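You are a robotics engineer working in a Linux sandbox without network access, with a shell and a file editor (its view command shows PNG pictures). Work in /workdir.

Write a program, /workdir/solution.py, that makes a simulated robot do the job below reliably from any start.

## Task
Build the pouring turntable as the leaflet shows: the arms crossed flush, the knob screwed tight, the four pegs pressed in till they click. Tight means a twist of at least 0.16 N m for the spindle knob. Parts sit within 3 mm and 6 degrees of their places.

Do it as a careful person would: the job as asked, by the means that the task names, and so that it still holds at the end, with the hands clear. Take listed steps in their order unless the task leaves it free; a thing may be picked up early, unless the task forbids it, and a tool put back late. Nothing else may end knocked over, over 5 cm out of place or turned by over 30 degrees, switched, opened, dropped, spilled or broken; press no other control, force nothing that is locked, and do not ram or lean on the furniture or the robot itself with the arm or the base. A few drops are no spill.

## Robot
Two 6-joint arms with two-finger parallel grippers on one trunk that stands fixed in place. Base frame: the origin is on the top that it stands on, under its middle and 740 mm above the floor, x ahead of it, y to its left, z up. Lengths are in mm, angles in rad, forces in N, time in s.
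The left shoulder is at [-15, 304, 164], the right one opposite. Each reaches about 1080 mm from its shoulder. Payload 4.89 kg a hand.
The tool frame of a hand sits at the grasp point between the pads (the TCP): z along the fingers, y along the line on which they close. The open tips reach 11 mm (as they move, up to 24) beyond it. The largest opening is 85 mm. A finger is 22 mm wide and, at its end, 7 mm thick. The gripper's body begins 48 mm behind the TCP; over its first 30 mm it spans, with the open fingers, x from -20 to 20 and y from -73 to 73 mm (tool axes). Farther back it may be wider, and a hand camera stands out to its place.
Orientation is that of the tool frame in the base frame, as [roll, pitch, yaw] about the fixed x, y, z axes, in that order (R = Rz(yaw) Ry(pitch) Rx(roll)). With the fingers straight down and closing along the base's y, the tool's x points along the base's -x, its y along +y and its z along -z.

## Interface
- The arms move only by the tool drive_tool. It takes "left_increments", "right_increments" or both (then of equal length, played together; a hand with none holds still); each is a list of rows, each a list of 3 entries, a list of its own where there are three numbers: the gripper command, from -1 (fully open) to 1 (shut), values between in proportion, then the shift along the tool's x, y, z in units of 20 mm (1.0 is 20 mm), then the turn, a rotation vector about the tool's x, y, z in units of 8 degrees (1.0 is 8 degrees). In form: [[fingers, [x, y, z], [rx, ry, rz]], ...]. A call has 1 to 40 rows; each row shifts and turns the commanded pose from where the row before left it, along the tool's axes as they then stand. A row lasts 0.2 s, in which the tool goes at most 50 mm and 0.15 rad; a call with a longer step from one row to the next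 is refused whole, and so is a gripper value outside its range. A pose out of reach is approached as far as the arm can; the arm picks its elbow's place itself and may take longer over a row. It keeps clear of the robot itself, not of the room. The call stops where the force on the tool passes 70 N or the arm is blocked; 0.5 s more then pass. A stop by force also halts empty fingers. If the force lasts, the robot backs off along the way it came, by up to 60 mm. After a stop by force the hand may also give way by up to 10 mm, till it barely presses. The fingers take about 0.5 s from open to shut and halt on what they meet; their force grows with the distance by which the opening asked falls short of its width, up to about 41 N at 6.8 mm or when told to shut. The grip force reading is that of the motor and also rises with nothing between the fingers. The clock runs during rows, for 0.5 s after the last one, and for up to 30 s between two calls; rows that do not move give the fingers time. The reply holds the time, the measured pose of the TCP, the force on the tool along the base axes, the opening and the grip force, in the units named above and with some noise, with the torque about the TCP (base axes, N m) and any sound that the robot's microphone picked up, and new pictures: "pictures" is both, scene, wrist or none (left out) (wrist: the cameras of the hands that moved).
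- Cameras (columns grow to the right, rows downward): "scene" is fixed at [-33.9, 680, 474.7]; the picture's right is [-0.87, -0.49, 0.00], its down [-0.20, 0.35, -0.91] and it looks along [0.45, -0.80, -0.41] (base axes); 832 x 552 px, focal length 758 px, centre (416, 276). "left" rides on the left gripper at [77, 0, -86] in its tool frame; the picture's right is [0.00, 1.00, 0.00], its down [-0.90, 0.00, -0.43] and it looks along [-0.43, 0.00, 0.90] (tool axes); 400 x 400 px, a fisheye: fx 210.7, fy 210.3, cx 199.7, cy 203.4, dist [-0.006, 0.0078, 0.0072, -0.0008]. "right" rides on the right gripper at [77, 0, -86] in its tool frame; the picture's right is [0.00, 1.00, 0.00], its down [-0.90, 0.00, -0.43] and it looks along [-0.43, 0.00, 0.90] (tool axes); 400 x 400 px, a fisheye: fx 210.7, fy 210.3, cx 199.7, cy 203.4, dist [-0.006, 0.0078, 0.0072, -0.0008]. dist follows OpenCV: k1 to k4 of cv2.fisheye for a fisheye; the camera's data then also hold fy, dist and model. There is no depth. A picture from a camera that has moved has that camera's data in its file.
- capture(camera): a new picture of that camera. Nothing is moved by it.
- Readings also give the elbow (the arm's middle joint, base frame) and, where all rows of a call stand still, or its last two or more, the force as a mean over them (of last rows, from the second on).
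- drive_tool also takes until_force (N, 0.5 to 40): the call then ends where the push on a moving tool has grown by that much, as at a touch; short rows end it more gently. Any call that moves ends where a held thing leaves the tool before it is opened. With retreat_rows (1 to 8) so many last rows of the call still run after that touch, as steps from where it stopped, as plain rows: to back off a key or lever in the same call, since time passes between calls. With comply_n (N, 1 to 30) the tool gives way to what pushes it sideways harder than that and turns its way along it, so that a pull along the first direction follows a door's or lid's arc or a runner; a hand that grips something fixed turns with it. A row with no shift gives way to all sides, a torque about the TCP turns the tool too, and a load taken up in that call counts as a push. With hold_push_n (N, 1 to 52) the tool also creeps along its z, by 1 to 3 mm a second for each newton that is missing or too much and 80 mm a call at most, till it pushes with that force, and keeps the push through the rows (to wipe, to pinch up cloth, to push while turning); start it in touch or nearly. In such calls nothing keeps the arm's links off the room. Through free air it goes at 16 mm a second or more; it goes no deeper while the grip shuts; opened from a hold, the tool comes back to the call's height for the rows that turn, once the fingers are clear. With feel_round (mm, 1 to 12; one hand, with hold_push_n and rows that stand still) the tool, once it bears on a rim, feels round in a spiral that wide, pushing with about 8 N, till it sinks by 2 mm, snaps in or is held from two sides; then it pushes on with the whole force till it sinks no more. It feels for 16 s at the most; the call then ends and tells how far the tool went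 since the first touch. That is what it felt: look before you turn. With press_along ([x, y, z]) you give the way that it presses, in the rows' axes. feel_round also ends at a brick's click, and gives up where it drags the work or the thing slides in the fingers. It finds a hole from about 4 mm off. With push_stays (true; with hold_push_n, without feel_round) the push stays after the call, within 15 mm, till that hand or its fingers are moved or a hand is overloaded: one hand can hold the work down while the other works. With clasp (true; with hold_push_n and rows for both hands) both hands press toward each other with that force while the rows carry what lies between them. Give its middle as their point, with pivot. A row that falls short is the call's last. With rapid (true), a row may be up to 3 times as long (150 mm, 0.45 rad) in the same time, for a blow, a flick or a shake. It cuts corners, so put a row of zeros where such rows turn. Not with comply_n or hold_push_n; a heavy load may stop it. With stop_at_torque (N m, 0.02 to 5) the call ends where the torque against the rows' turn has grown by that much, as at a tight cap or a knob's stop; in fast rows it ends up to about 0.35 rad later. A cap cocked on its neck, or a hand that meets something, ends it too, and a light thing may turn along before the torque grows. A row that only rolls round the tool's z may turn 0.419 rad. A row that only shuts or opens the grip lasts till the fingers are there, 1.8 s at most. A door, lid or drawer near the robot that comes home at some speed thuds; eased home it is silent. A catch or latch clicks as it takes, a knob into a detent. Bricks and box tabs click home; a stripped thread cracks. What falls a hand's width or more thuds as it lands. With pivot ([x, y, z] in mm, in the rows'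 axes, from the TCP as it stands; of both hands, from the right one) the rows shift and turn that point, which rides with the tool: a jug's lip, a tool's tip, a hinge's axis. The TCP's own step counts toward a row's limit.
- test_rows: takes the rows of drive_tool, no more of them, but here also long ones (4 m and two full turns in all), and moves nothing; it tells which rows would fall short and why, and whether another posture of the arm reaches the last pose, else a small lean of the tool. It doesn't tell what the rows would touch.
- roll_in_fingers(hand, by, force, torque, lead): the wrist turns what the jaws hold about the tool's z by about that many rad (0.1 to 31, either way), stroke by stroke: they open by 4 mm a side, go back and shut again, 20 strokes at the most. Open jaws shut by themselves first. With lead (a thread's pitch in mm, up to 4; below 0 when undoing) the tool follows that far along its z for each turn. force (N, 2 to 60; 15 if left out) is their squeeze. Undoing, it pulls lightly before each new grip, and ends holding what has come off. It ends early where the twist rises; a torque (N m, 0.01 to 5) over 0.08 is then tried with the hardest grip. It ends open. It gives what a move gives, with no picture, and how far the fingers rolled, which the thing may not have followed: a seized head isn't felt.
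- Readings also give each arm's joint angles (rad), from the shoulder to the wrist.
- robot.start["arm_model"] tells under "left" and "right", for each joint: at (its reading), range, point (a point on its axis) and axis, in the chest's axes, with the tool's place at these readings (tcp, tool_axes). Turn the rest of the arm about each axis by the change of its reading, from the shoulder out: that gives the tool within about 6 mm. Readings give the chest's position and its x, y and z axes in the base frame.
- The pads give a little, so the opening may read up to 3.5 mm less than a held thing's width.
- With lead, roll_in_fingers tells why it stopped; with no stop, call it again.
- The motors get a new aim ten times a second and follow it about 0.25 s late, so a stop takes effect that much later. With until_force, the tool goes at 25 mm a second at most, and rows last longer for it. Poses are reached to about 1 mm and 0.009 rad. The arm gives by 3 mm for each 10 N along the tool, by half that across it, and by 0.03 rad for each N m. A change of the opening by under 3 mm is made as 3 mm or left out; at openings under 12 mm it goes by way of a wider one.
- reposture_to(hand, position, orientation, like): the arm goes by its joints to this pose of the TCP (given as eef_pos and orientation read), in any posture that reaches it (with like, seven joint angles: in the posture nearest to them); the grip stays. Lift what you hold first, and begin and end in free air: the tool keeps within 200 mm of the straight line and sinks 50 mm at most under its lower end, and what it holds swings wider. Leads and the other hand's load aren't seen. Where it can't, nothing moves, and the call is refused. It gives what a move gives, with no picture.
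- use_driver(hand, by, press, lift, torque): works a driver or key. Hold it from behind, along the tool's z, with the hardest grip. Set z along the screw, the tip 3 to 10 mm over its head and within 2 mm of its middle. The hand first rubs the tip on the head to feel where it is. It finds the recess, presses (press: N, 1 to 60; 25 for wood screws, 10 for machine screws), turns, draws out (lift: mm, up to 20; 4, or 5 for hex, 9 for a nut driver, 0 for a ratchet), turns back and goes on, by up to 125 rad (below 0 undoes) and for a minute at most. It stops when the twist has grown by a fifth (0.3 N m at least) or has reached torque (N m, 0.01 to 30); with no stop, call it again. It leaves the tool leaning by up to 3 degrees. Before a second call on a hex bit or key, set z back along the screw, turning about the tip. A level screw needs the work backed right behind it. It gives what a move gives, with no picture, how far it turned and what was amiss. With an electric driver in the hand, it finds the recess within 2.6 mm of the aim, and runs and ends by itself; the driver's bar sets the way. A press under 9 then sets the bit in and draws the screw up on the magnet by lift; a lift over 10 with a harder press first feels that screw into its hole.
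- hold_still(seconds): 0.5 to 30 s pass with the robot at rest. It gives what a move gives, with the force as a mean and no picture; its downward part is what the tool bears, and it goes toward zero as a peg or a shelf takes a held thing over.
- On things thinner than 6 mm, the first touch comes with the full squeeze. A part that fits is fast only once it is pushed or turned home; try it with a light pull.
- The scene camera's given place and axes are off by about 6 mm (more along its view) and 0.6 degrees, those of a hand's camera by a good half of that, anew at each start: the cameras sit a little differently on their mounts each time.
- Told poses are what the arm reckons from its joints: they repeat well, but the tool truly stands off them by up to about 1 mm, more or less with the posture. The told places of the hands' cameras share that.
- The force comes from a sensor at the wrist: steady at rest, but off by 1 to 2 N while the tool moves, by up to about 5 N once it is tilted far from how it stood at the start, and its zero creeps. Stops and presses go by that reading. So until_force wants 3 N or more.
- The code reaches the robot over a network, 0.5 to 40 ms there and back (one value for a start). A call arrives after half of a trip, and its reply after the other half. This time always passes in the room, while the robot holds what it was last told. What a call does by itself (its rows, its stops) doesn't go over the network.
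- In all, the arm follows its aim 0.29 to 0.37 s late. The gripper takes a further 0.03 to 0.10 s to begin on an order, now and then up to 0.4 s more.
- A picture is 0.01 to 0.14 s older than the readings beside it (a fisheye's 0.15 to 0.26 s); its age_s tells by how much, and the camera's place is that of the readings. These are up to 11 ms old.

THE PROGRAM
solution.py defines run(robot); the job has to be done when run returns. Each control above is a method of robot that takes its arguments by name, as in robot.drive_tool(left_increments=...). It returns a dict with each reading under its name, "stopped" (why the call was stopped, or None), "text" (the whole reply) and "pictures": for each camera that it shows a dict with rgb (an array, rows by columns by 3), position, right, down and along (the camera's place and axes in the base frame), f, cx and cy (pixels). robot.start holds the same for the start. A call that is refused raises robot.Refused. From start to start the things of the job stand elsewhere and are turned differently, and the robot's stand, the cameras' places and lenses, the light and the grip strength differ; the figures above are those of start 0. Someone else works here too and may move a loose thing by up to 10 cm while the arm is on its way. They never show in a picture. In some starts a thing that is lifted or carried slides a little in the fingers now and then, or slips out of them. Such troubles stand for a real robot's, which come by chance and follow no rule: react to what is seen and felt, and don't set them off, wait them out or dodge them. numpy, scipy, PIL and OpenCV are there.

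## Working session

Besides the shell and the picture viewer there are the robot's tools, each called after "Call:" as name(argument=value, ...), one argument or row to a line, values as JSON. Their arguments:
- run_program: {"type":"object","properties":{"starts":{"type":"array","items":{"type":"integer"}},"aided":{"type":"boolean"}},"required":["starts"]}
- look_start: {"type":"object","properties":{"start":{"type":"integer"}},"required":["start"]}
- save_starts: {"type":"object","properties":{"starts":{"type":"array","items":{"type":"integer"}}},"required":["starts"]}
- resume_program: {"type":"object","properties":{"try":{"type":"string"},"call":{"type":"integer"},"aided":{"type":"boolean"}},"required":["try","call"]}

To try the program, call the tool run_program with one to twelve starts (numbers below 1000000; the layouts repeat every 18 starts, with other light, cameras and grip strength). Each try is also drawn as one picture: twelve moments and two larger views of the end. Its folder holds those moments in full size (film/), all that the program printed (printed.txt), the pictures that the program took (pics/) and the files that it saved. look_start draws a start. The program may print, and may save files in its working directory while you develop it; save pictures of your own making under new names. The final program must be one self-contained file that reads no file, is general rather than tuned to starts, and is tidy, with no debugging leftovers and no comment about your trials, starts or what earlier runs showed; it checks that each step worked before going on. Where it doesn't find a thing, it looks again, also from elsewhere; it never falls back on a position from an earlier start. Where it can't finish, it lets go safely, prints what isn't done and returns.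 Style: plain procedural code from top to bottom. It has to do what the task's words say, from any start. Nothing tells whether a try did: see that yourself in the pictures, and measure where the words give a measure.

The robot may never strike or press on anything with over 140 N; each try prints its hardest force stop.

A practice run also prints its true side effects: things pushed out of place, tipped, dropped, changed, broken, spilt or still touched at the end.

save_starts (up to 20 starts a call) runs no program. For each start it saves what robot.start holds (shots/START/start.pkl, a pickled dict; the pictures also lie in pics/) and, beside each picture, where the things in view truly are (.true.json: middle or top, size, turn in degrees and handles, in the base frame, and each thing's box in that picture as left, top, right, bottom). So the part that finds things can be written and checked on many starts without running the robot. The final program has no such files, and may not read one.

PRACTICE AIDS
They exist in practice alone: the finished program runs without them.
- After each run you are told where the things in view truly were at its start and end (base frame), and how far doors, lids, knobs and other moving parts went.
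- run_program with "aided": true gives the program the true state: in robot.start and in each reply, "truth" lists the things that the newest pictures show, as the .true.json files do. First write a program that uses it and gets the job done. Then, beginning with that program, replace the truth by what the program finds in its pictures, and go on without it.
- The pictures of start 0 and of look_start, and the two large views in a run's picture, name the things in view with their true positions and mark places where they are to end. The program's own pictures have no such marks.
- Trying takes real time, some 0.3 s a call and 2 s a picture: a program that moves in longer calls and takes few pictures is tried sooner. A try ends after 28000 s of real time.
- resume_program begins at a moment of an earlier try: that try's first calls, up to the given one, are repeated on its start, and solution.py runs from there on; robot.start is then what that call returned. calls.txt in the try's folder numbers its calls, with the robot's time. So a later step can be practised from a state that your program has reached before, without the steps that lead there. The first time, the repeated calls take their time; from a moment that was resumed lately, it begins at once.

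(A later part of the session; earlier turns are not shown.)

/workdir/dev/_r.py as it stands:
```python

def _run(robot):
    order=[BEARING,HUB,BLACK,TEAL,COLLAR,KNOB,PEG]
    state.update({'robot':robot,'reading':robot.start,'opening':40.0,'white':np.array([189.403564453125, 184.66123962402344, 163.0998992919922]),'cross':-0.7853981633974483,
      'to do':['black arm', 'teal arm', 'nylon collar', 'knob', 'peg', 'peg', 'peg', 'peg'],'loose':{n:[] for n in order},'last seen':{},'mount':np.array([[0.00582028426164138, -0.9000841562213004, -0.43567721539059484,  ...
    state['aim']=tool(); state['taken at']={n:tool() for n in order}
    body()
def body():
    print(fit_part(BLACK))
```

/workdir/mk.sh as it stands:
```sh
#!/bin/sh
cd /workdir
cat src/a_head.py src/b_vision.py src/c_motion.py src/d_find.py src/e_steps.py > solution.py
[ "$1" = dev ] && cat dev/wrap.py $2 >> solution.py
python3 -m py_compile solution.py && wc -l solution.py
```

Call:
run_program(
  starts=[68,69,70,71,72,73,74,75,76,77,78,79],
)

```text
start 68: the program ran to its end; ended at 615 s after 253 calls; force stops 0; side effects: none; picture: runs/028_start68/film.png
truly, at the start (base frame, mm): spindle foot middle [324.0, 39.0, 49.0], turned 108.0 degrees; ball bearing middle [203.0, -194.0, 10.0], turned 97.0 degrees; hub disc middle [219.0, -292.0, 12.0], turned 97.0 degrees; nylon collar middle [277.0, -185.0, 9.0], turned 97.0 degrees; black arm middle [317.0, 332.0, 12.0], turned -180.0 degrees; teal arm middle [317.0, 262.0, 12.0], turned -180.0 degrees; spindle knob middle [299.0, -283.0, 17.0], turned 97.0 degrees; canvas peg middle [349.0, -156.0, 24.0], turned 97.0 degrees; canvas peg middle [355.0, -206.0, 24.0], turned 97.0 degrees; canvas peg middle [361.0,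 -255.0, 24.0], turned 97.0 degrees; canvas peg middle [367.0, -305.0, 24.0], turned 97.0 degrees; turntable leaflet middle [571.0, -63.0, 133.0], turned -87.0 degrees; turntable parts tray middle [284.0, -239.0, 9.0], turned -83.0 degrees; turntable arms tray middle [317.0, 297.0, 6.0], turned -90.0 degrees
truly, at the end (base frame, mm): spindle foot middle [323.0, 40.0, 49.0], turned 108.0 degrees; ball bearing middle [324.0, 40.0, 40.0], turned 95.0 degrees; hub disc middle [324.0, 40.0, 54.0], turned 121.0 degrees; nylon collar middle [323.0, 40.0, 83.0], turned 115.0 degrees; black arm middle [324.0, 40.0, 70.0], turned 137.0 degrees; teal arm middle [323.0, 40.0, 70.0], turned -133.0 degrees; spindle knob middle [323.0, 40.0, 101.0], turned 150.0 degrees; canvas peg middle [247.0, -43.0, 84.0], turned 55.0 degrees; canvas peg middle [400.0, 122.0, 84.0], turned -126.0 degrees; canvas peg middle [242.0, 116.0, 84.0], turned -60.0 degrees; canvas peg middle [406.0, -37.0, 84.0], turned 144.0 degrees; turntable arms tray middle [317.0, 297.0, 6.0], turned -90.0 degrees

start 69: the program ran to its end; ended at 574 s after 230 calls; force stops 0; side effects: none; picture: runs/028_start69/film.png
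truly, at the start (base frame, mm): spindle foot middle [282.0, -3.0, 49.0], turned 119.0 degrees; ball bearing middle [209.0, -220.0, 10.0], turned 94.0 degrees; hub disc middle [221.0, -319.0, 12.0], turned 94.0 degrees; nylon collar middle [283.0, -214.0, 9.0], turned 94.0 degrees; black arm middle [322.0, 317.0, 12.0], turned -177.0 degrees; teal arm middle [325.0, 247.0, 12.0], turned -177.0 degrees; spindle knob middle [301.0, -313.0, 17.0], turned 94.0 degrees; canvas peg middle [356.0, -188.0, 24.0], turned 94.0 degrees; canvas peg middle [360.0, -238.0, 24.0], turned 94.0 degrees; canvas peg middle [364.0, -288.0, 24.0], turned 94.0 degrees; canvas peg middle [368.0, -338.0, 24.0], turned 94.0 degrees; turntable leaflet middle [599.0, 15.0, 133.0], turned -90.0 degrees; turntable parts tray middle [288.0, -269.0, 9.0], turned -86.0 degrees; turntable arms tray middle [324.0, 282.0, 6.0], turned -87.0 degrees
truly, at the end (base frame, mm): spindle foot middle [282.0, -2.0, 49.0], turned 119.0 degrees; ball bearing middle [282.0, -2.0, 40.0], turned 95.0 degrees; hub disc middle [282.0, -2.0, 54.0], turned 124.0 degrees; nylon collar middle [282.0, -2.0, 83.0], turned 94.0 degrees; black arm middle [283.0, -2.0, 70.0], turned 135.0 degrees; teal arm middle [282.0, -3.0, 70.0], turned -135.0 degrees; spindle knob middle [282.0, -2.0, 101.0], turned 152.0 degrees; canvas peg middle [202.0, -82.0, 84.0], turned 50.0 degrees; canvas peg middle [362.0, 77.0, 84.0], turned -131.0 degrees; canvas peg middle [204.0, 77.0, 84.0], turned -65.0 degrees; canvas peg middle [362.0, -82.0, 85.0], turned 140.0 degrees; turntable arms tray middle [324.0, 282.0, 6.0], turned -87.0 degrees; turntable leaflet middle [599.0, 15.0, 133.0], turned -90.0 degrees

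start 70: the program ran to its end; ended at 550 s after 218 calls; force stops 0; side effects: none; picture: runs/028_start70/film.png
truly, at the start (base frame, mm): spindle foot middle [340.0, 30.0, 49.0], turned -37.0 degrees; ball bearing middle [234.0, -230.0, 10.0], turned 97.0 degrees; hub disc middle [251.0, -329.0, 12.0], turned 97.0 degrees; nylon collar middle [309.0, -221.0, 9.0], turned 97.0 degrees; black arm middle [325.0, 343.0, 12.0], turned -178.0 degrees; teal arm middle [328.0, 273.0, 12.0], turned -178.0 degrees; spindle knob middle [330.0, -319.0, 17.0], turned 97.0 degrees; canvas peg middle [381.0, -192.0, 24.0], turned 97.0 degrees; canvas peg middle [387.0, -242.0, 24.0], turned 97.0 degrees; canvas peg middle [393.0, -292.0, 24.0], turned 97.0 degrees; canvas peg middle [399.0, -341.0, 24.0], turned 97.0 degrees; turntable leaflet middle [593.0, 22.0, 133.0], turned -90.0 degrees; turntable arms tray middle [327.0, 308.0, 6.0], turned -88.0 degrees
truly, at the end (base frame, mm): spindle foot middle [340.0, 30.0, 49.0], turned -37.0 degrees; hub disc middle [340.0, 30.0, 54.0], turned 121.0 degrees; black arm middle [340.0, 30.0, 70.0], turned 136.0 degrees; teal arm middle [340.0, 30.0, 70.0], turned -134.0 degrees; spindle knob middle [340.0, 30.0, 101.0], turned 152.0 degrees; canvas peg middle [262.0, -52.0, 84.0], turned 53.0 degrees; canvas peg middle [259.0, 108.0, 84.0], turned -61.0 degrees; canvas peg middle [422.0, -48.0, 85.0], turned 143.0 degrees; canvas peg middle [417.0, 111.0, 84.0], turned -127.0 degrees; turntable arms tray middle [327.0, 308.0, 6.0], turned -88.0 degrees; yellow t-shirt middle [265.0, 605.0, 22.0], its own corners (two of the hem, then the upper outer ends) [[315.0, 629.0, 3.0], [261.0, 599.0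, 2.0], [232.0, 667.0, 1.0], [309.0, 490.0, 1.0]], the middle of its top edge [219.0, 570.0, 2.0], 22% lying open; turntable leaflet middle [593.0, 22.0, 133.0], turned -90.0 degrees

start 71: the program ran to its end; ended at 546 s after 223 calls; force stops 0; side effects: none; picture: runs/028_start71/film.png
truly, at the start (base frame, mm): spindle foot middle [239.0, -35.0, 49.0], turned -28.0 degrees; ball bearing middle [199.0, -245.0, 10.0], turned 97.0 degrees; hub disc middle [215.0, -344.0, 12.0], turned 97.0 degrees; nylon collar middle [273.0, -236.0, 9.0], turned 97.0 degrees; black arm middle [333.0, 304.0, 12.0], turned 176.0 degrees; teal arm middle [327.0, 234.0, 12.0], turned 176.0 degrees; spindle knob middle [295.0, -334.0, 17.0], turned 97.0 degrees; canvas peg middle [346.0, -208.0, 24.0], turned 97.0 degrees; canvas peg middle [351.0, -257.0, 24.0], turned 97.0 degrees; canvas peg middle [357.0, -307.0, 24.0], turned 97.0 degrees; canvas peg middle [363.0, -357.0, 24.0], turned 97.0 degrees; turntable leaflet middle [584.0, -85.0, 133.0], turned -92.0 degrees; turntable arms tray middle [330.0, 269.0, 6.0], turned -94.0 degrees; dial tray middle [517.0, -15.0, 665.0], turned -90.0 degrees
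truly, at the end (base frame, mm): spindle foot middle [238.0, -34.0, 49.0], turned -28.0 degrees; hub disc middle [238.0, -33.0, 54.0], turned 125.0 degrees; black arm middle [239.0, -34.0, 70.0], turned 136.0 degrees; teal arm middle [238.0, -34.0, 70.0], turned -134.0 degrees; spindle knob middle [238.0, -34.0, 101.0], turned -14.0 degrees; canvas peg middle [316.0, 47.0, 84.0], turned -127.0 degrees; canvas peg middle [160.0, -115.0, 84.0], turned 53.0 degrees; canvas peg middle [157.0, 44.0, 84.0], turned -62.0 degrees; canvas peg middle [320.0, -111.0, 84.0], turned 143.0 degrees; turntable arms tray middle [330.0, 269.0, 6.0], turned -94.0 degrees; yellow t-shirt middle [265.0, 555.0, 22.0], its own corners (two of the hem, then the upper outer ends) [[315.0, 579.0, 3.0], [261.0, 549.0, 2.0], [232.0, 617.0, 1.0], [309.0, 440.0, 1.0]], the middle of its top edge [219.0, 520.0, 2.0], 22% lying open

start 72: the program ran to its end; ended at 577 s after 229 calls; force stops 0; side effects: none; picture: runs/028_start72/film.png
truly, at the start (base frame, mm): spindle foot middle [331.0, -23.0, 49.0], turned -2.0 degrees; ball bearing middle [194.0, -270.0, 10.0], turned 89.0 degrees; hub disc middle [198.0, -370.0, 12.0], turned 89.0 degrees; nylon collar middle [269.0, -272.0, 9.0], turned 89.0 degrees; black arm middle [323.0, 261.0, 12.0], turned 175.0 degrees; teal arm middle [316.0, 192.0, 12.0], turned 175.0 degrees; spindle knob middle [278.0, -372.0, 17.0], turned 89.0 degrees; canvas peg middle [345.0, -253.0, 24.0], turned 89.0 degrees; canvas peg middle [344.0, -303.0, 24.0], turned 89.0 degrees; canvas peg middle [343.0, -353.0, 24.0], turned 89.0 degrees; canvas peg middle [342.0, -403.0, 24.0], turned 89.0 degrees; turntable leaflet middle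 [596.0, -11.0, 133.0], turned -92.0 degrees; turntable parts tray middle [268.0, -327.0, 9.0], turned -91.0 degrees; turntable arms tray middle [319.0, 227.0, 6.0], turned -95.0 degrees
truly, at the end (base frame, mm): spindle foot middle [378.0, 6.0, 49.0], turned -2.0 degrees; hub disc middle [379.0, 6.0, 54.0], turned 118.0 degrees; nylon collar middle [378.0, 6.0, 83.0], turned 90.0 degrees; black arm middle [379.0, 6.0, 70.0], turned 134.0 degrees; teal arm middle [378.0, 6.0, 70.0], turned -136.0 degrees; spindle knob middle [378.0, 6.0, 101.0], turned 143.0 degrees; canvas peg middle [300.0, 86.0, 84.0], turned -71.0 degrees; canvas peg middle [298.0, -72.0, 84.0], turned 43.0 degrees; canvas peg middle [458.0, -74.0, 85.0], turned 133.0 degrees; canvas peg middle [459.0, 85.0, 84.0], turned -138.0 degrees; turntable arms tray middle [319.0, 227.0, 6.0], turned -95.0 degrees; turntable leaflet middle [596.0, -11.0, 133.0], turned -92.0 degrees

start 73: the program ran to its end; ended at 553 s after 222 calls; force stops 0; side effects: none; picture: runs/028_start73/film.png
truly, at the start (base frame, mm): spindle foot middle [305.0, 100.0, 49.0], turned 12.0 degrees; ball bearing middle [239.0, -173.0, 10.0], turned 92.0 degrees; hub disc middle [247.0, -273.0, 12.0], turned 92.0 degrees; nylon collar middle [314.0, -171.0, 9.0], turned 92.0 degrees; black arm middle [310.0, 365.0, 12.0], turned 171.0 degrees; teal arm middle [300.0, 296.0, 12.0], turned 171.0 degrees; spindle knob middle [327.0, -270.0, 17.0], turned 92.0 degrees; canvas peg middle [389.0, -148.0, 24.0], turned 92.0 degrees; canvas peg middle [390.0, -198.0, 24.0], turned 92.0 degrees; canvas peg middle [392.0, -248.0, 24.0], turned 92.0 degrees; canvas peg middle [393.0, -298.0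, 24.0], turned 92.0 degrees; turntable leaflet middle [594.0, 77.0, 133.0], turned -89.0 degrees; dial tray middle [517.0, 85.0, 665.0], turned -90.0 degrees; turntable parts tray middle [316.0, -226.0, 9.0], turned -88.0 degrees; clock movement middle [404.0, 85.0, 671.0], turned -90.0 degrees; turntable arms tray middle [305.0, 331.0, 6.0], turned -99.0 degrees
truly, at the end (base frame, mm): spindle foot middle [304.0, 101.0, 49.0], turned 12.0 degrees; hub disc middle [305.0, 101.0, 54.0], turned 120.0 degrees; black arm middle [305.0, 101.0, 70.0], turned 136.0 degrees; teal arm middle [304.0, 101.0, 70.0], turned -134.0 degrees; spindle knob middle [304.0, 101.0, 101.0], turned 145.0 degrees; canvas peg middle [226.0, 19.0, 85.0], turned 48.0 degrees; canvas peg middle [223.0, 178.0, 84.0], turned -42.0 degrees; canvas peg middle [386.0, 23.0, 84.0], turned 139.0 degrees; canvas peg middle [382.0, 182.0, 84.0], turned -132.0 degrees; turntable arms tray middle [305.0, 331.0, 6.0], turned -99.0 degrees; turntable leaflet middle [594.0, 77.0, 133.0], turned -89.0 degrees; yellow t-shirt middle [265.0, 655.0, 22.0], its own corners (two of the hem, then the upper outer ends) [[316.0, 678.0, 3.0], [261.0, 649.0, 2.0], [233.0, 717.0, 1.0], [309.0, 540.0, 1.0]], the middle of its top edge [220.0, 620.0, 2.0], 22% lying open

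start 74: the program ran to its end; ended at 596 s after 232 calls; force stops 0; side effects: none; picture: runs/028_start74/film.png
truly, at the start (base frame, mm): spindle foot middle [303.0, 28.0, 49.0], turned -121.0 degrees; ball bearing middle [203.0, -259.0, 10.0], turned 106.0 degrees; hub disc middle [235.0, -354.0, 12.0], turned 106.0 degrees; nylon collar middle [275.0, -238.0, 9.0], turned 106.0 degrees; black arm middle [328.0, 343.0, 12.0], turned -176.0 degrees; teal arm middle [333.0, 274.0, 12.0], turned -176.0 degrees; spindle knob middle [312.0, -332.0, 17.0], turned 106.0 degrees; canvas peg middle [342.0, -199.0, 24.0], turned 106.0 degrees; canvas peg middle [356.0, -247.0, 24.0], turned 106.0 degrees; canvas peg middle [369.0, -295.0, 24.0], turned 106.0 degrees; canvas peg middle [383.0, -343.0, 24.0], turned 106.0 degrees; turntable leaflet middle [571.0, -21.0, 133.0], turned -88.0 degrees; turntable parts tray middle [290.0, -291.0, 9.0], turned -74.0 degrees; turntable arms tray middle [331.0, 308.0, 6.0], turned -86.0 degrees
truly, at the end (base frame, mm): spindle foot middle [303.0, 29.0, 49.0], turned -121.0 degrees; ball bearing middle [303.0, 29.0, 40.0], turned 110.0 degrees; hub disc middle [303.0, 29.0, 54.0], turned 117.0 degrees; nylon collar middle [303.0, 29.0, 83.0], turned 116.0 degrees; black arm middle [303.0, 29.0, 70.0], turned 138.0 degrees; teal arm middle [303.0, 29.0, 70.0], turned -132.0 degrees; spindle knob middle [303.0, 29.0, 101.0], turned 160.0 degrees; canvas peg middle [386.0, -47.0, 84.0], turned 153.0 degrees; canvas peg middle [227.0, -54.0, 84.0], turned 63.0 degrees; canvas peg middle [220.0, 105.0, 85.0], turned -53.0 degrees; canvas peg middle [379.0, 112.0, 85.0], turned -117.0 degrees; turntable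 arms tray middle [331.0, 308.0, 6.0], turned -86.0 degrees; turntable leaflet middle [571.0, -21.0, 133.0], turned -88.0 degrees

start 75: the program ran to its end; ended at 309 s after 153 calls; force stops 0; side effects: none; picture: runs/028_start75/film.png
truly, at the start (base frame, mm): spindle foot middle [334.0, 1.0, 49.0], turned 102.0 degrees; ball bearing middle [219.0, -234.0, 10.0], turned 98.0 degrees; hub disc middle [238.0, -332.0, 12.0], turned 98.0 degrees; nylon collar middle [293.0, -223.0, 9.0], turned 98.0 degrees; black arm middle [314.0, 307.0, 12.0], turned -179.0 degrees; teal arm middle [315.0, 237.0, 12.0], turned -179.0 degrees; spindle knob middle [317.0, -320.0, 17.0], turned 98.0 degrees; canvas peg middle [364.0, -192.0, 24.0], turned 98.0 degrees; canvas peg middle [371.0, -241.0, 24.0], turned 98.0 degrees; canvas peg middle [379.0, -291.0, 24.0], turned 98.0 degrees; canvas peg middle [386.0, -340.0, 24.0], turned 98.0 degrees; turntable leaflet middle [580.0, 52.0, 133.0], turned -90.0 degrees; turntable parts tray middle [301.0, -277.0, 9.0], turned -82.0 degrees; turntable arms tray middle [315.0, 272.0, 6.0], turned -89.0 degrees
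truly, at the end (base frame, mm): spindle foot middle [334.0, 1.0, 49.0], turned 102.0 degrees; ball bearing middle [334.0, 1.0, 40.0], turned 91.0 degrees; hub disc middle [334.0, 1.0, 54.0], turned 113.0 degrees; nylon collar middle [293.0, -223.0, 9.0], turned 98.0 degrees; black arm middle [334.0, 1.0, 70.0], turned 135.0 degrees; teal arm middle [328.0, 236.0, 17.0], turned -168.0 degrees; spindle knob middle [317.0, -320.0, 17.0], turned 98.0 degrees; canvas peg middle [364.0, -192.0, 24.0], turned 98.0 degrees; canvas peg middle [371.0, -242.0, 24.0], turned 98.0 degrees; canvas peg middle [379.0, -291.0, 24.0], turned 98.0 degrees; canvas peg middle [386.0, -340.0, 24.0], turned 98.0 degrees; turntable arms tray middle [315.0, 272.0, 6.0], turned -89.0 degrees; turntable leaflet middle [582.0, 52.0, 133.0], turned -90.0 degrees
Not finished: the teal arm can't be found. Still to fit: teal arm, nylon collar, knob, peg, peg, peg, peg.

start 76: the program ran to its end; ended at 594 s after 233 calls; force stops 0; side effects: none; picture: runs/028_start76/film.png
truly, at the start (base frame, mm): spindle foot middle [230.0, 65.0, 49.0], turned -74.0 degrees; ball bearing middle [211.0, -194.0, 10.0], turned 94.0 degrees; hub disc middle [224.0, -293.0, 12.0], turned 94.0 degrees; nylon collar middle [286.0, -188.0, 9.0], turned 94.0 degrees; black arm middle [313.0, 349.0, 12.0], turned -168.0 degrees; teal arm middle [328.0, 281.0, 12.0], turned -168.0 degrees; spindle knob middle [304.0, -287.0, 17.0], turned 94.0 degrees; canvas peg middle [360.0, -162.0, 24.0], turned 94.0 degrees; canvas peg middle [363.0, -212.0, 24.0], turned 94.0 degrees; canvas peg middle [367.0, -262.0, 24.0], turned 94.0 degrees; canvas peg middle [371.0, -312.0, 24.0], turned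 94.0 degrees; turntable leaflet middle [560.0, -45.0, 133.0], turned -87.0 degrees; turntable parts tray middle [290.0, -243.0, 9.0], turned -86.0 degrees
truly, at the end (base frame, mm): spindle foot middle [229.0, 66.0, 49.0], turned -74.0 degrees; hub disc middle [230.0, 66.0, 54.0], turned 117.0 degrees; nylon collar middle [229.0, 66.0, 83.0], turned 113.0 degrees; black arm middle [230.0, 66.0, 70.0], turned 135.0 degrees; teal arm middle [229.0, 65.0, 70.0], turned -135.0 degrees; spindle knob middle [229.0, 66.0, 101.0], turned 148.0 degrees; canvas peg middle [150.0, -15.0, 84.0], turned 52.0 degrees; canvas peg middle [310.0, -13.0, 85.0], turned 140.0 degrees; canvas peg middle [308.0, 145.0, 84.0], turned -128.0 degrees; canvas peg middle [150.0, 144.0, 84.0], turned -65.0 degrees; turntable arms tray middle [320.0, 315.0, 6.0], turned -78.0 degrees

start 77: the program ran to its end; ended at 608 s after 251 calls; force stops 0; side effects: none; picture: runs/028_start77/film.png
truly, at the start (base frame, mm): spindle foot middle [264.0, 54.0, 49.0], turned 91.0 degrees; ball bearing middle [212.0, -247.0, 10.0], turned 104.0 degrees; hub disc middle [241.0, -342.0, 12.0], turned 104.0 degrees; nylon collar middle [284.0, -228.0, 9.0], turned 104.0 degrees; black arm middle [333.0, 338.0, 12.0], turned 174.0 degrees; teal arm middle [325.0, 268.0, 12.0], turned 174.0 degrees; spindle knob middle [319.0, -323.0, 17.0], turned 104.0 degrees; canvas peg middle [352.0, -190.0, 24.0], turned 104.0 degrees; canvas peg middle [364.0, -239.0, 24.0], turned 104.0 degrees; canvas peg middle [377.0, -287.0, 24.0], turned 104.0 degrees; canvas peg middle [389.0, -336.0, 24.0], turned 104.0 degrees; turntable leaflet middle [591.0, -31.0, 133.0], turned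 -88.0 degrees; turntable parts tray middle [298.0, -282.0, 9.0], turned -76.0 degrees; turntable arms tray middle [329.0, 303.0, 6.0], turned -96.0 degrees
truly, at the end (base frame, mm): spindle foot middle [264.0, 55.0, 49.0], turned 91.0 degrees; ball bearing middle [264.0, 55.0, 40.0], turned 111.0 degrees; hub disc middle [264.0, 55.0, 54.0], turned 120.0 degrees; nylon collar middle [264.0, 54.0, 83.0], turned 114.0 degrees; black arm middle [264.0, 55.0, 70.0], turned 137.0 degrees; teal arm middle [264.0, 54.0, 70.0], turned -133.0 degrees; spindle knob middle [264.0, 55.0, 101.0], turned 158.0 degrees; canvas peg middle [188.0, -28.0, 84.0], turned 61.0 degrees; canvas peg middle [347.0, -21.0, 84.0], turned 151.0 degrees; canvas peg middle [181.0, 131.0, 85.0], turned -54.0 degrees; canvas peg middle [340.0, 137.0, 85.0], turned -119.0 degrees; turntable arms tray middle [329.0, 303.0, 6.0], turned -96.0 degrees; yellow t-shirt middle [265.0, 605.0, 22.0], its own corners (two of the hem, then the upper outer ends) [[316.0, 628.0, 3.0], [261.0, 599.0, 2.0], [233.0, 667.0, 1.0], [309.0, 490.0, 1.0]], the middle of its top edge [220.0, 570.0, 2.0], 22% lying open

start 78: the program ran to its end; ended at 557 s after 232 calls; force stops 0; side effects: none; picture: runs/028_start78/film.png
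truly, at the start (base frame, mm): spindle foot middle [284.0, 13.0, 49.0], turned -23.0 degrees; ball bearing middle [231.0, -241.0, 10.0], turned 103.0 degrees; hub disc middle [259.0, -337.0, 12.0], turned 103.0 degrees; nylon collar middle [304.0, -224.0, 9.0], turned 103.0 degrees; black arm middle [274.0, 274.0, 12.0], turned -178.0 degrees; teal arm middle [277.0, 205.0, 12.0], turned -178.0 degrees; spindle knob middle [336.0, -319.0, 17.0], turned 103.0 degrees; canvas peg middle [373.0, -188.0, 24.0], turned 103.0 degrees; canvas peg middle [384.0, -237.0, 24.0], turned 103.0 degrees; canvas peg middle [395.0, -285.0, 24.0], turned 103.0 degrees; canvas peg middle [407.0, -334.0, 24.0], turned 103.0 degrees; turntable leaflet middle [586.0, 46.0, 133.0], turned -90.0 degrees; turntable parts tray middle [317.0, -278.0, 9.0], turned -77.0 degrees; dial tray middle [517.0, 35.0, 665.0], turned -90.0 degrees; clock movement middle [404.0, 35.0, 671.0], turned -90.0 degrees; hour marker middle [407.0, -157.0, 650.0], turned 90.0 degrees
truly, at the end (base frame, mm): spindle foot middle [284.0, 13.0, 49.0], turned -23.0 degrees; hub disc middle [284.0, 14.0, 54.0], turned 116.0 degrees; black arm middle [284.0, 13.0, 70.0], turned 138.0 degrees; teal arm middle [284.0, 13.0, 70.0], turned -133.0 degrees; spindle knob middle [284.0, 13.0, 101.0], turned 158.0 degrees; canvas peg middle [360.0, 96.0, 85.0], turned -122.0 degrees; canvas peg middle [202.0, 89.0, 85.0], turned -58.0 degrees; canvas peg middle [368.0, -63.0, 85.0], turned 148.0 degrees; canvas peg middle [208.0, -70.0, 84.0], turned 60.0 degrees; turntable arms tray middle [275.0, 239.0, 6.0], turned -88.0 degrees; turntable leaflet middle [586.0, 46.0, 133.0], turned -90.0 degrees

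start 79: the program ran to its end; ended at 628 s after 252 calls; force stops 0; side effects: none; picture: runs/028_start79/film.png
truly, at the start (base frame, mm): spindle foot middle [242.0, 58.0, 49.0], turned -122.0 degrees; ball bearing middle [228.0, -211.0, 10.0], turned 91.0 degrees; hub disc middle [235.0, -311.0, 12.0], turned 91.0 degrees; nylon collar middle [303.0, -210.0, 9.0], turned 91.0 degrees; black arm middle [319.0, 328.0, 12.0], turned -177.0 degrees; teal arm middle [323.0, 258.0, 12.0], turned -177.0 degrees; spindle knob middle [315.0, -310.0, 17.0], turned 91.0 degrees; canvas peg middle [378.0, -188.0, 24.0], turned 91.0 degrees; canvas peg middle [379.0, -238.0, 24.0], turned 91.0 degrees; canvas peg middle [380.0, -288.0, 24.0], turned 91.0 degrees; canvas peg middle [380.0, -338.0, 24.0], turned 91.0 degrees; turntable leaflet middle [594.0, 21.0, 133.0], turned -90.0 degrees; turntable parts tray middle [304.0, -265.0, 9.0], turned -89.0 degrees; turntable arms tray middle [321.0, 293.0, 6.0], turned -87.0 degrees
truly, at the end (base frame, mm): spindle foot middle [242.0, 58.0, 49.0], turned -122.0 degrees; ball bearing middle [242.0, 59.0, 40.0], turned 112.0 degrees; hub disc middle [242.0, 59.0, 54.0], turned 118.0 degrees; nylon collar middle [242.0, 58.0, 83.0], turned 91.0 degrees; black arm middle [242.0, 58.0, 70.0], turned 136.0 degrees; teal arm middle [242.0, 58.0, 70.0], turned -134.0 degrees; spindle knob middle [242.0, 58.0, 101.0], turned 146.0 degrees; canvas peg middle [323.0, -21.0, 85.0], turned 138.0 degrees; canvas peg middle [162.0, 137.0, 84.0], turned -68.0 degrees; canvas peg middle [320.0, 139.0, 84.0], turned -133.0 degrees; canvas peg middle [163.0, -22.0, 84.0], turned 47.0 degrees; turntable arms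 tray middle [321.0, 293.0, 6.0], turned -87.0 degrees; yellow t-shirt middle [265.0, 605.0, 22.0], its own corners (two of the hem, then the upper outer ends) [[316.0, 628.0, 3.0], [261.0, 599.0, 2.0], [233.0, 667.0, 1.0], [309.0, 490.0, 1.0]], the middle of its top edge [220.0, 570.0, 2.0], 22% lying open; turntable leaflet middle [594.0, 21.0, 133.0], turned -90.0 degrees
```

View /workdir/runs/028_start75/film.png

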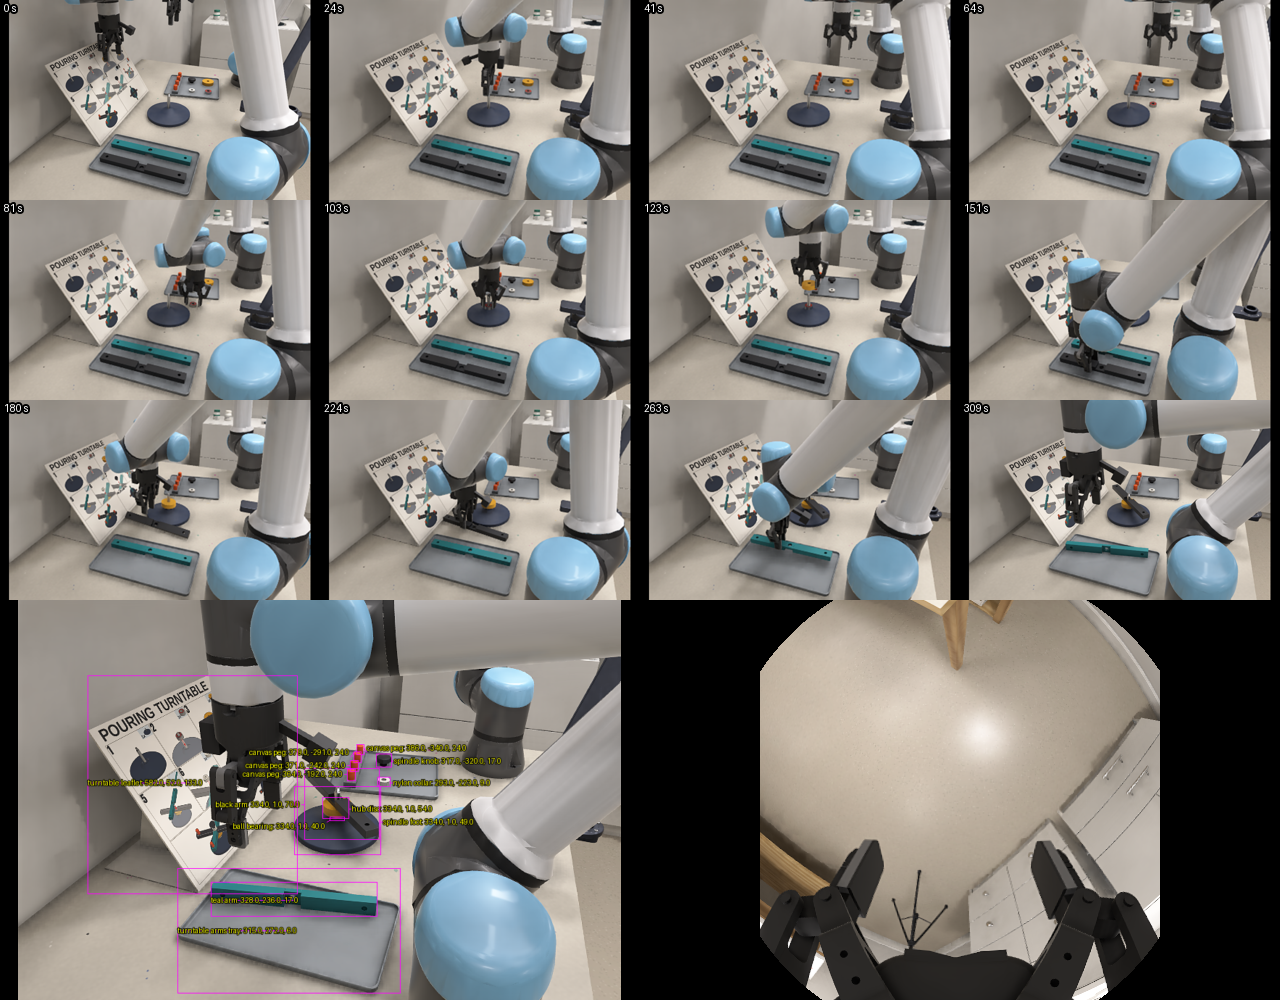

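```bash
cd /workdir && sed -n 55,155p runs/028_start75/calls.txt | cut -c1-190; ls runs/028_start75/pics | wc -l
```

```text
55 116.2 s drive_tool
56 118.0 s drive_tool
57 119.3 s drive_tool
58 123.2 s drive_tool
59 124.5 s drive_tool
60 125.7 s drive_tool
61 127.8 s drive_tool
62 128.9 s drive_tool
63 133.4 s drive_tool
64 134.5 s drive_tool
65 136.1 s drive_tool
66 137.8 s drive_tool
67 141.5 s drive_tool
68 145.7 s test_rows
69 147.8 s drive_tool
70 148.8 s drive_tool
71 150.9 s drive_tool
72 152.0 s drive_tool
73 153.8 s drive_tool
74 155.3 s drive_tool
75 157.9 s drive_tool
76 159.5 s drive_tool
77 160.6 s drive_tool
78 162.7 s drive_tool
79 165.6 s drive_tool
80 170.0 s test_rows
81 172.7 s drive_tool
82 174.2 s drive_tool
83 176.4 s drive_tool
84 177.5 s drive_tool
85 178.6 s drive_tool
86 179.9 s drive_tool
87 179.9 s test_rows
88 181.2 s drive_tool
89 182.2 s drive_tool
90 184.3 s drive_tool
91 185.4 s drive_tool
92 186.5 s drive_tool
93 187.8 s drive_tool
94 187.8 s test_rows
95 189.1 s drive_tool
96 190.1 s drive_tool
97 192.2 s drive_tool
98 193.2 s drive_tool
99 194.3 s drive_tool
100 195.7 s drive_tool
101 195.7 s test_rows
102 197.0 s drive_tool
103 198.0 s drive_tool
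104 200.1 s drive_tool
105 201.2 s drive_tool
106 202.3 s drive_tool
107 204.2 s drive_tool
108 206.6 s drive_tool
109 208.5 s drive_tool
110 212.0 s drive_tool
111 217.1 s test_rows
112 221.0 s drive_tool
113 221.9 s drive_tool
114 224.2 s drive_tool
115 225.3 s drive_tool
116 226.4 s drive_tool
117 228.1 s drive_tool
118 228.1 s test_rows
119 229.4 s drive_tool
120 230.4 s drive_tool
121 232.5 s drive_tool
122 233.6 s drive_tool
123 235.3 s drive_tool
124 236.7 s drive_tool
125 239.8 s drive_tool
126 241.1 s drive_tool
127 242.3 s drive_tool
128 244.3 s drive_tool
129 245.4 s drive_tool
130 248.7 s drive_tool
131 249.8 s drive_tool
132 251.4 s drive_tool
133 252.7 s drive_tool
134 252.7 s test_rows
135 256.0 s drive_tool
136 256.9 s drive_tool
137 259.0 s drive_tool
138 260.1 s drive_tool
139 261.9 s drive_tool
140 263.4 s drive_tool
141 264.8 s drive_tool
142 266.3 s drive_tool
143 267.2 s drive_tool
144 269.9 s drive_tool
145 272.8 s drive_tool
146 278.3 s drive_tool
147 282.2 s drive_tool
148 289.2 s drive_tool
149 295.7 s drive_tool
150 298.5 s drive_tool
151 301.3 s drive_tool
152 303.7 s drive_tool
153 309.4 s drive_tool
152
```

```bash
cd /workdir && cp solution.py dev/solution_028.py && ./mk.sh dev
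```

```text
1102 solution.py
```

Call:
run_program(
  starts=[75],
  aided=true,
)

```text
start 75: the program ran to its end; ended at 582 s after 232 calls; force stops 0; side effects: none; picture: runs/029_start75/film.png
truly, at the start (base frame, mm): spindle foot middle [334.0, 1.0, 49.0], turned 102.0 degrees; ball bearing middle [219.0, -234.0, 10.0], turned 98.0 degrees; hub disc middle [238.0, -332.0, 12.0], turned 98.0 degrees; nylon collar middle [293.0, -223.0, 9.0], turned 98.0 degrees; black arm middle [314.0, 307.0, 12.0], turned -179.0 degrees; teal arm middle [315.0, 237.0, 12.0], turned -179.0 degrees; spindle knob middle [317.0, -320.0, 17.0], turned 98.0 degrees; canvas peg middle [364.0, -192.0, 24.0], turned 98.0 degrees; canvas peg middle [371.0, -241.0, 24.0], turned 98.0 degrees; canvas peg middle [379.0, -291.0, 24.0], turned 98.0 degrees; canvas peg middle [386.0, -340.0, 24.0], turned 98.0 degrees; turntable leaflet middle [580.0, 52.0, 133.0], turned -90.0 degrees; turntable parts tray middle [301.0, -277.0, 9.0], turned -82.0 degrees; turntable arms tray middle [315.0, 272.0, 6.0], turned -89.0 degrees
truly, at the end (base frame, mm): spindle foot middle [333.0, 2.0, 49.0], turned 101.0 degrees; ball bearing middle [333.0, 2.0, 40.0], turned 97.0 degrees; hub disc middle [333.0, 2.0, 54.0], turned 112.0 degrees; nylon collar middle [333.0, 2.0, 83.0], turned 97.0 degrees; black arm middle [334.0, 2.0, 70.0], turned 136.0 degrees; teal arm middle [333.0, 2.0, 70.0], turned -134.0 degrees; spindle knob middle [333.0, 2.0, 101.0], turned 152.0 degrees; canvas peg middle [255.0, -79.0, 84.0], turned 55.0 degrees; canvas peg middle [411.0, 83.0, 84.0], turned -126.0 degrees; canvas peg middle [253.0, 80.0, 85.0], turned -60.0 degrees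; canvas peg middle [414.0, -76.0, 84.0], turned 145.0 degrees; turntable arms tray middle [315.0, 272.0, 6.0], turned -89.0 degrees; turntable leaflet middle [580.0, 52.0, 133.0], turned -90.0 degrees
left [] clock 582.4 calls 232 pics 70
```

```bash
cd /workdir && ls runs/028_start75/pics | grep png | tr '\n' ' '; cat dev/t0.py; cat dev/res.py; cat dev/drop.py; cat dev/b3.py; cat runs/028_start75/pics/$(ls runs/028_start75/pics | grep json | sed -n 30p) | head -c 900
```

```text
000_left.png 000_right.png 000_scene.png 004_left.png 005_left.png 006_left.png 007_left.png 009_left.png 010_left.png 012_left.png 013_left.png 015_left.png 016_left.png 018_left.png 021_left.png 025_left.png 026_left.png 029_left.png 033_left.png 034_left.png 037_left.png 041_left.png 045_left.png 048_left.png 050_left.png 052_left.png 054_left.png 057_left.png 060_left.png 064_left.png 069_left.png 073_left.png 074_left.png 076_left.png 078_left.png 081_left.png 084_left.png 087_left.png 090_left.png 094_left.png 095_left.png 097_left.png 101_left.png 102_left.png 105_left.png 109_left.png 113_left.png 117_left.png 120_left.png 125_left.png 128_left.png 133_left.png 134_left.png 137_left.png 140_left.png 145_left.png 148_left.png 151_left.png 152_left.png 155_left.png 156_left.png 159_left.png 161_left.png 166_left.png 169_left.png 170_left.png 173_left.png 176_left.png 177_left.png 178_left.png 180_left.png 181_left.png 182_left.png 184_left.png 185_left.png 186_left.png import pickle,sys,time,json,glob
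exec(open('/workdir/src/a_head.py').read()+''.join(open(f).read() for f in sorted(glob.glob('/workdir/src/[b-z]_*.py'))))
state.update({'mount':np.zeros(6),'white':None})
np.set_printoptions(suppress=True,precision=2,linewidth=220)
NAMES={'spindle foot':FOOT,'spindle knob':KNOB,'canvas peg':PEG}
def V(l,gap=85): return make_view({'pictures':{'left':l['pic']},'left_eef_pos':l['p'],'left_orientation':l['o'],'left_finger_gap':gap})
def VF(f,gap):
    c=json.load(open(f[:-4]+'.json')); c['rgb']=cv2.imread(f)[:,:,::-1].copy()
    A=Rotation.from_matrix(np.array([c['right'],c['down'],c['along']]).T).as_matrix(); M=np.array([[0,1,0],[-0.9026,0,-0.4305],[-0.4305,0,0.9026]]).T
    R=A@M.T; p=np.array(c['position'])-R@np.array([77,0,-86.])
    return make_view({'pictures':{'left':c},'left_eef_pos':p,'left_orientation':Rotation.from_matrix(R).as_euler('xyz'),'left_finger_gap':gap})
def draw(view,items,sc=3,crop=None,text=''):
    im=cv2.resize(np.asarray(view['lens']['rgb'])[:,:,::-1],None,fx=sc,fy=sc,interpolation=cv2.INTER_CUBIC)
    for n,w in items:
        m=match_edges(view,n,w,1.25); e=edge_errors(view,w,m); px=project(view,apply(w,m[0]))
        for u,ok in zip(px,m[3]&(abs(e)<0.8)): cv2.circle(im,tuple(np.round((u+0.5)*sc-0.5).astype(int).tolist()),1,(0,255,0) if ok else (255,0,255),-1)
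    if crop is not None:
        x,y,h=[int(v) for v in crop]; x=min(max(x,h),400-h); y=min(max(y,h),400-h); im=im[(y-h)*sc:(y+h)*sc,(x-h)*sc:(x+h)*sc].copy()
    cv2.putText(im,text,(4,14),0,0.45,(0,255,255)); return im
def sheet(f,ims,cols):
    ims=list(ims)
    while len(ims)%cols: ims.append(ims[0]*0)
    cv2.imwrite(f,np.vstack([np.hstack(ims[i:i+cols]) for i in range(0,len(ims),cols)]))
def load(run):
    C=pickle.load(open(f'/workdir/runs/{run}/calls.pkl','rb')); return {c['call']:c for c in C}
def VC(c):
    state['white']=c['white']; state['to do']=c['todo']; state['mount']=c['mount']
    if np.shape(c['mount'])==(6,): state['mount']=told_mount({**c,'pictures':{'left':c['pic']}})@place(c['mount'][:3],c['mount'][3:])
    p=dict(c['pic']); p['rgb']=cv2.imdecode(c['png'],1)
    return make_view({**c,'pictures':{'left':p}})
def TR(c,name): return [t for t in c.get('truth',[]) if NAMES.get(t['name'],t['name'])==name]
# res.py RUN CALL body.py -> dev/_r.py : restores the state and runs body()
exec(open('/workdir/dev/t0.py').read())
run,k=sys.argv[1],int(sys.argv[2]); C=load(run); c=C[k]
foot=[TR(C[i],FOOT) for i in C if i<=k and TR(C[i],FOOT)][-1][0]['centre']
blk=[TR(C[i],BLACK) for i in C if i<=k and TR(C[i],BLACK) and TR(C[i],BLACK)[0]['centre'][2]>60]
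cross=np.radians((blk[-1][0]['yaw']+135)%180-135) if blk else -np.pi/4
gap=c['left_finger_gap']; n=c['todo'][0]
open('/workdir/dev/_r.py','w').write(f'''
def _run(robot):
    order=[BEARING,HUB,BLACK,TEAL,COLLAR,KNOB,PEG]
    state.update({{'robot':robot,'reading':robot.start,'opening':{0 if abs(gap-SIZE[n][1]+1)<3 else gap},'white':np.array({c['white'].tolist()}),'cross':{cross},
      'to do':{c['todo']},'loose':{{n:[] for n in order}},'last seen':{{}},'mount':np.array({c['mount'].tolist()}),'foot':place({foot})}})
    state['aim']=tool(); state['taken at']={{n:tool() for n in order}}
    body()
'''+open(sys.argv[3]).read())

# ---- practice only: drop parts on the way
_hov=hover_over_spindle
_drops={}
def hover_over_spindle(name,held,yaw):
    rng=state.setdefault('rng',np.random.default_rng(int(abs(state['robot'].start['left_eef_pos'][1])*10)))
    if _drops.get(name,0)<{BEARING:2,HUB:2,BLACK:2,TEAL:1}.get(name,0):
        _drops[name]=_drops.get(name,0)+1
        rows=rows_through(tool(),way_to(carrying(held,on_spindle(130,yaw))),40)
        k=int(rng.integers(2,7))
        for r in rows[k:]: r[0]=grip_command(SIZE[name][1]+12)
        log('DROP',name,k)
        state['reading']=state['robot'].drive_tool(left_increments=rows[:k+3])
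        r=move([],opening=0,rest=4,pictures='both')
        log('DROPPED',[(t['centre'],t['tilt']) for t in r.get('truth',[]) if t['name']==name])
        return None
    return _hov(name,held,yaw)
_fp=fit_part
def fit_part(name):
    if name==COLLAR: raise Unfinished('enough')
    return _fp(name)
def body():
    print(fit_part(BLACK))
{"position": [334.6, 79.2, 146.2], "right": [1.0, -0.0038, 0.0014], "down": [-0.0041, -0.9035, 0.4286], "along": [-0.0005, -0.4286, -0.9035], "f": 210.7, "cx": 199.7, "cy": 203.4, "fy": 210.3, "dist": [-0.006, 0.0078, 0.0072, -0.0008], "model": "fisheye", "age_s": 0.208}
```

```bash
cd /workdir && python3 - <<'EOF'
import cv2,numpy as np
ids=[25,26,29,33,34,37,41,45,90,94,95,97,101,102,105,109,113,117,120,125,128,133,134,137,140,145,148,151,169,170,173,176,177,178,180,181]
ims=[]
for i in ids:
    im=cv2.resize(cv2.imread(f'runs/028_start75/pics/{i:03d}_left.png'),(230,230),interpolation=cv2.INTER_AREA); cv2.putText(im,str(i),(4,16),0,0.55,(0,255,255),2); ims.append(im)
cv2.imwrite('/tmp/s.png',np.vstack([np.hstack(ims[i:i+6]) for i in range(0,36,6)]))
EOF
```

```text
(no output)
```

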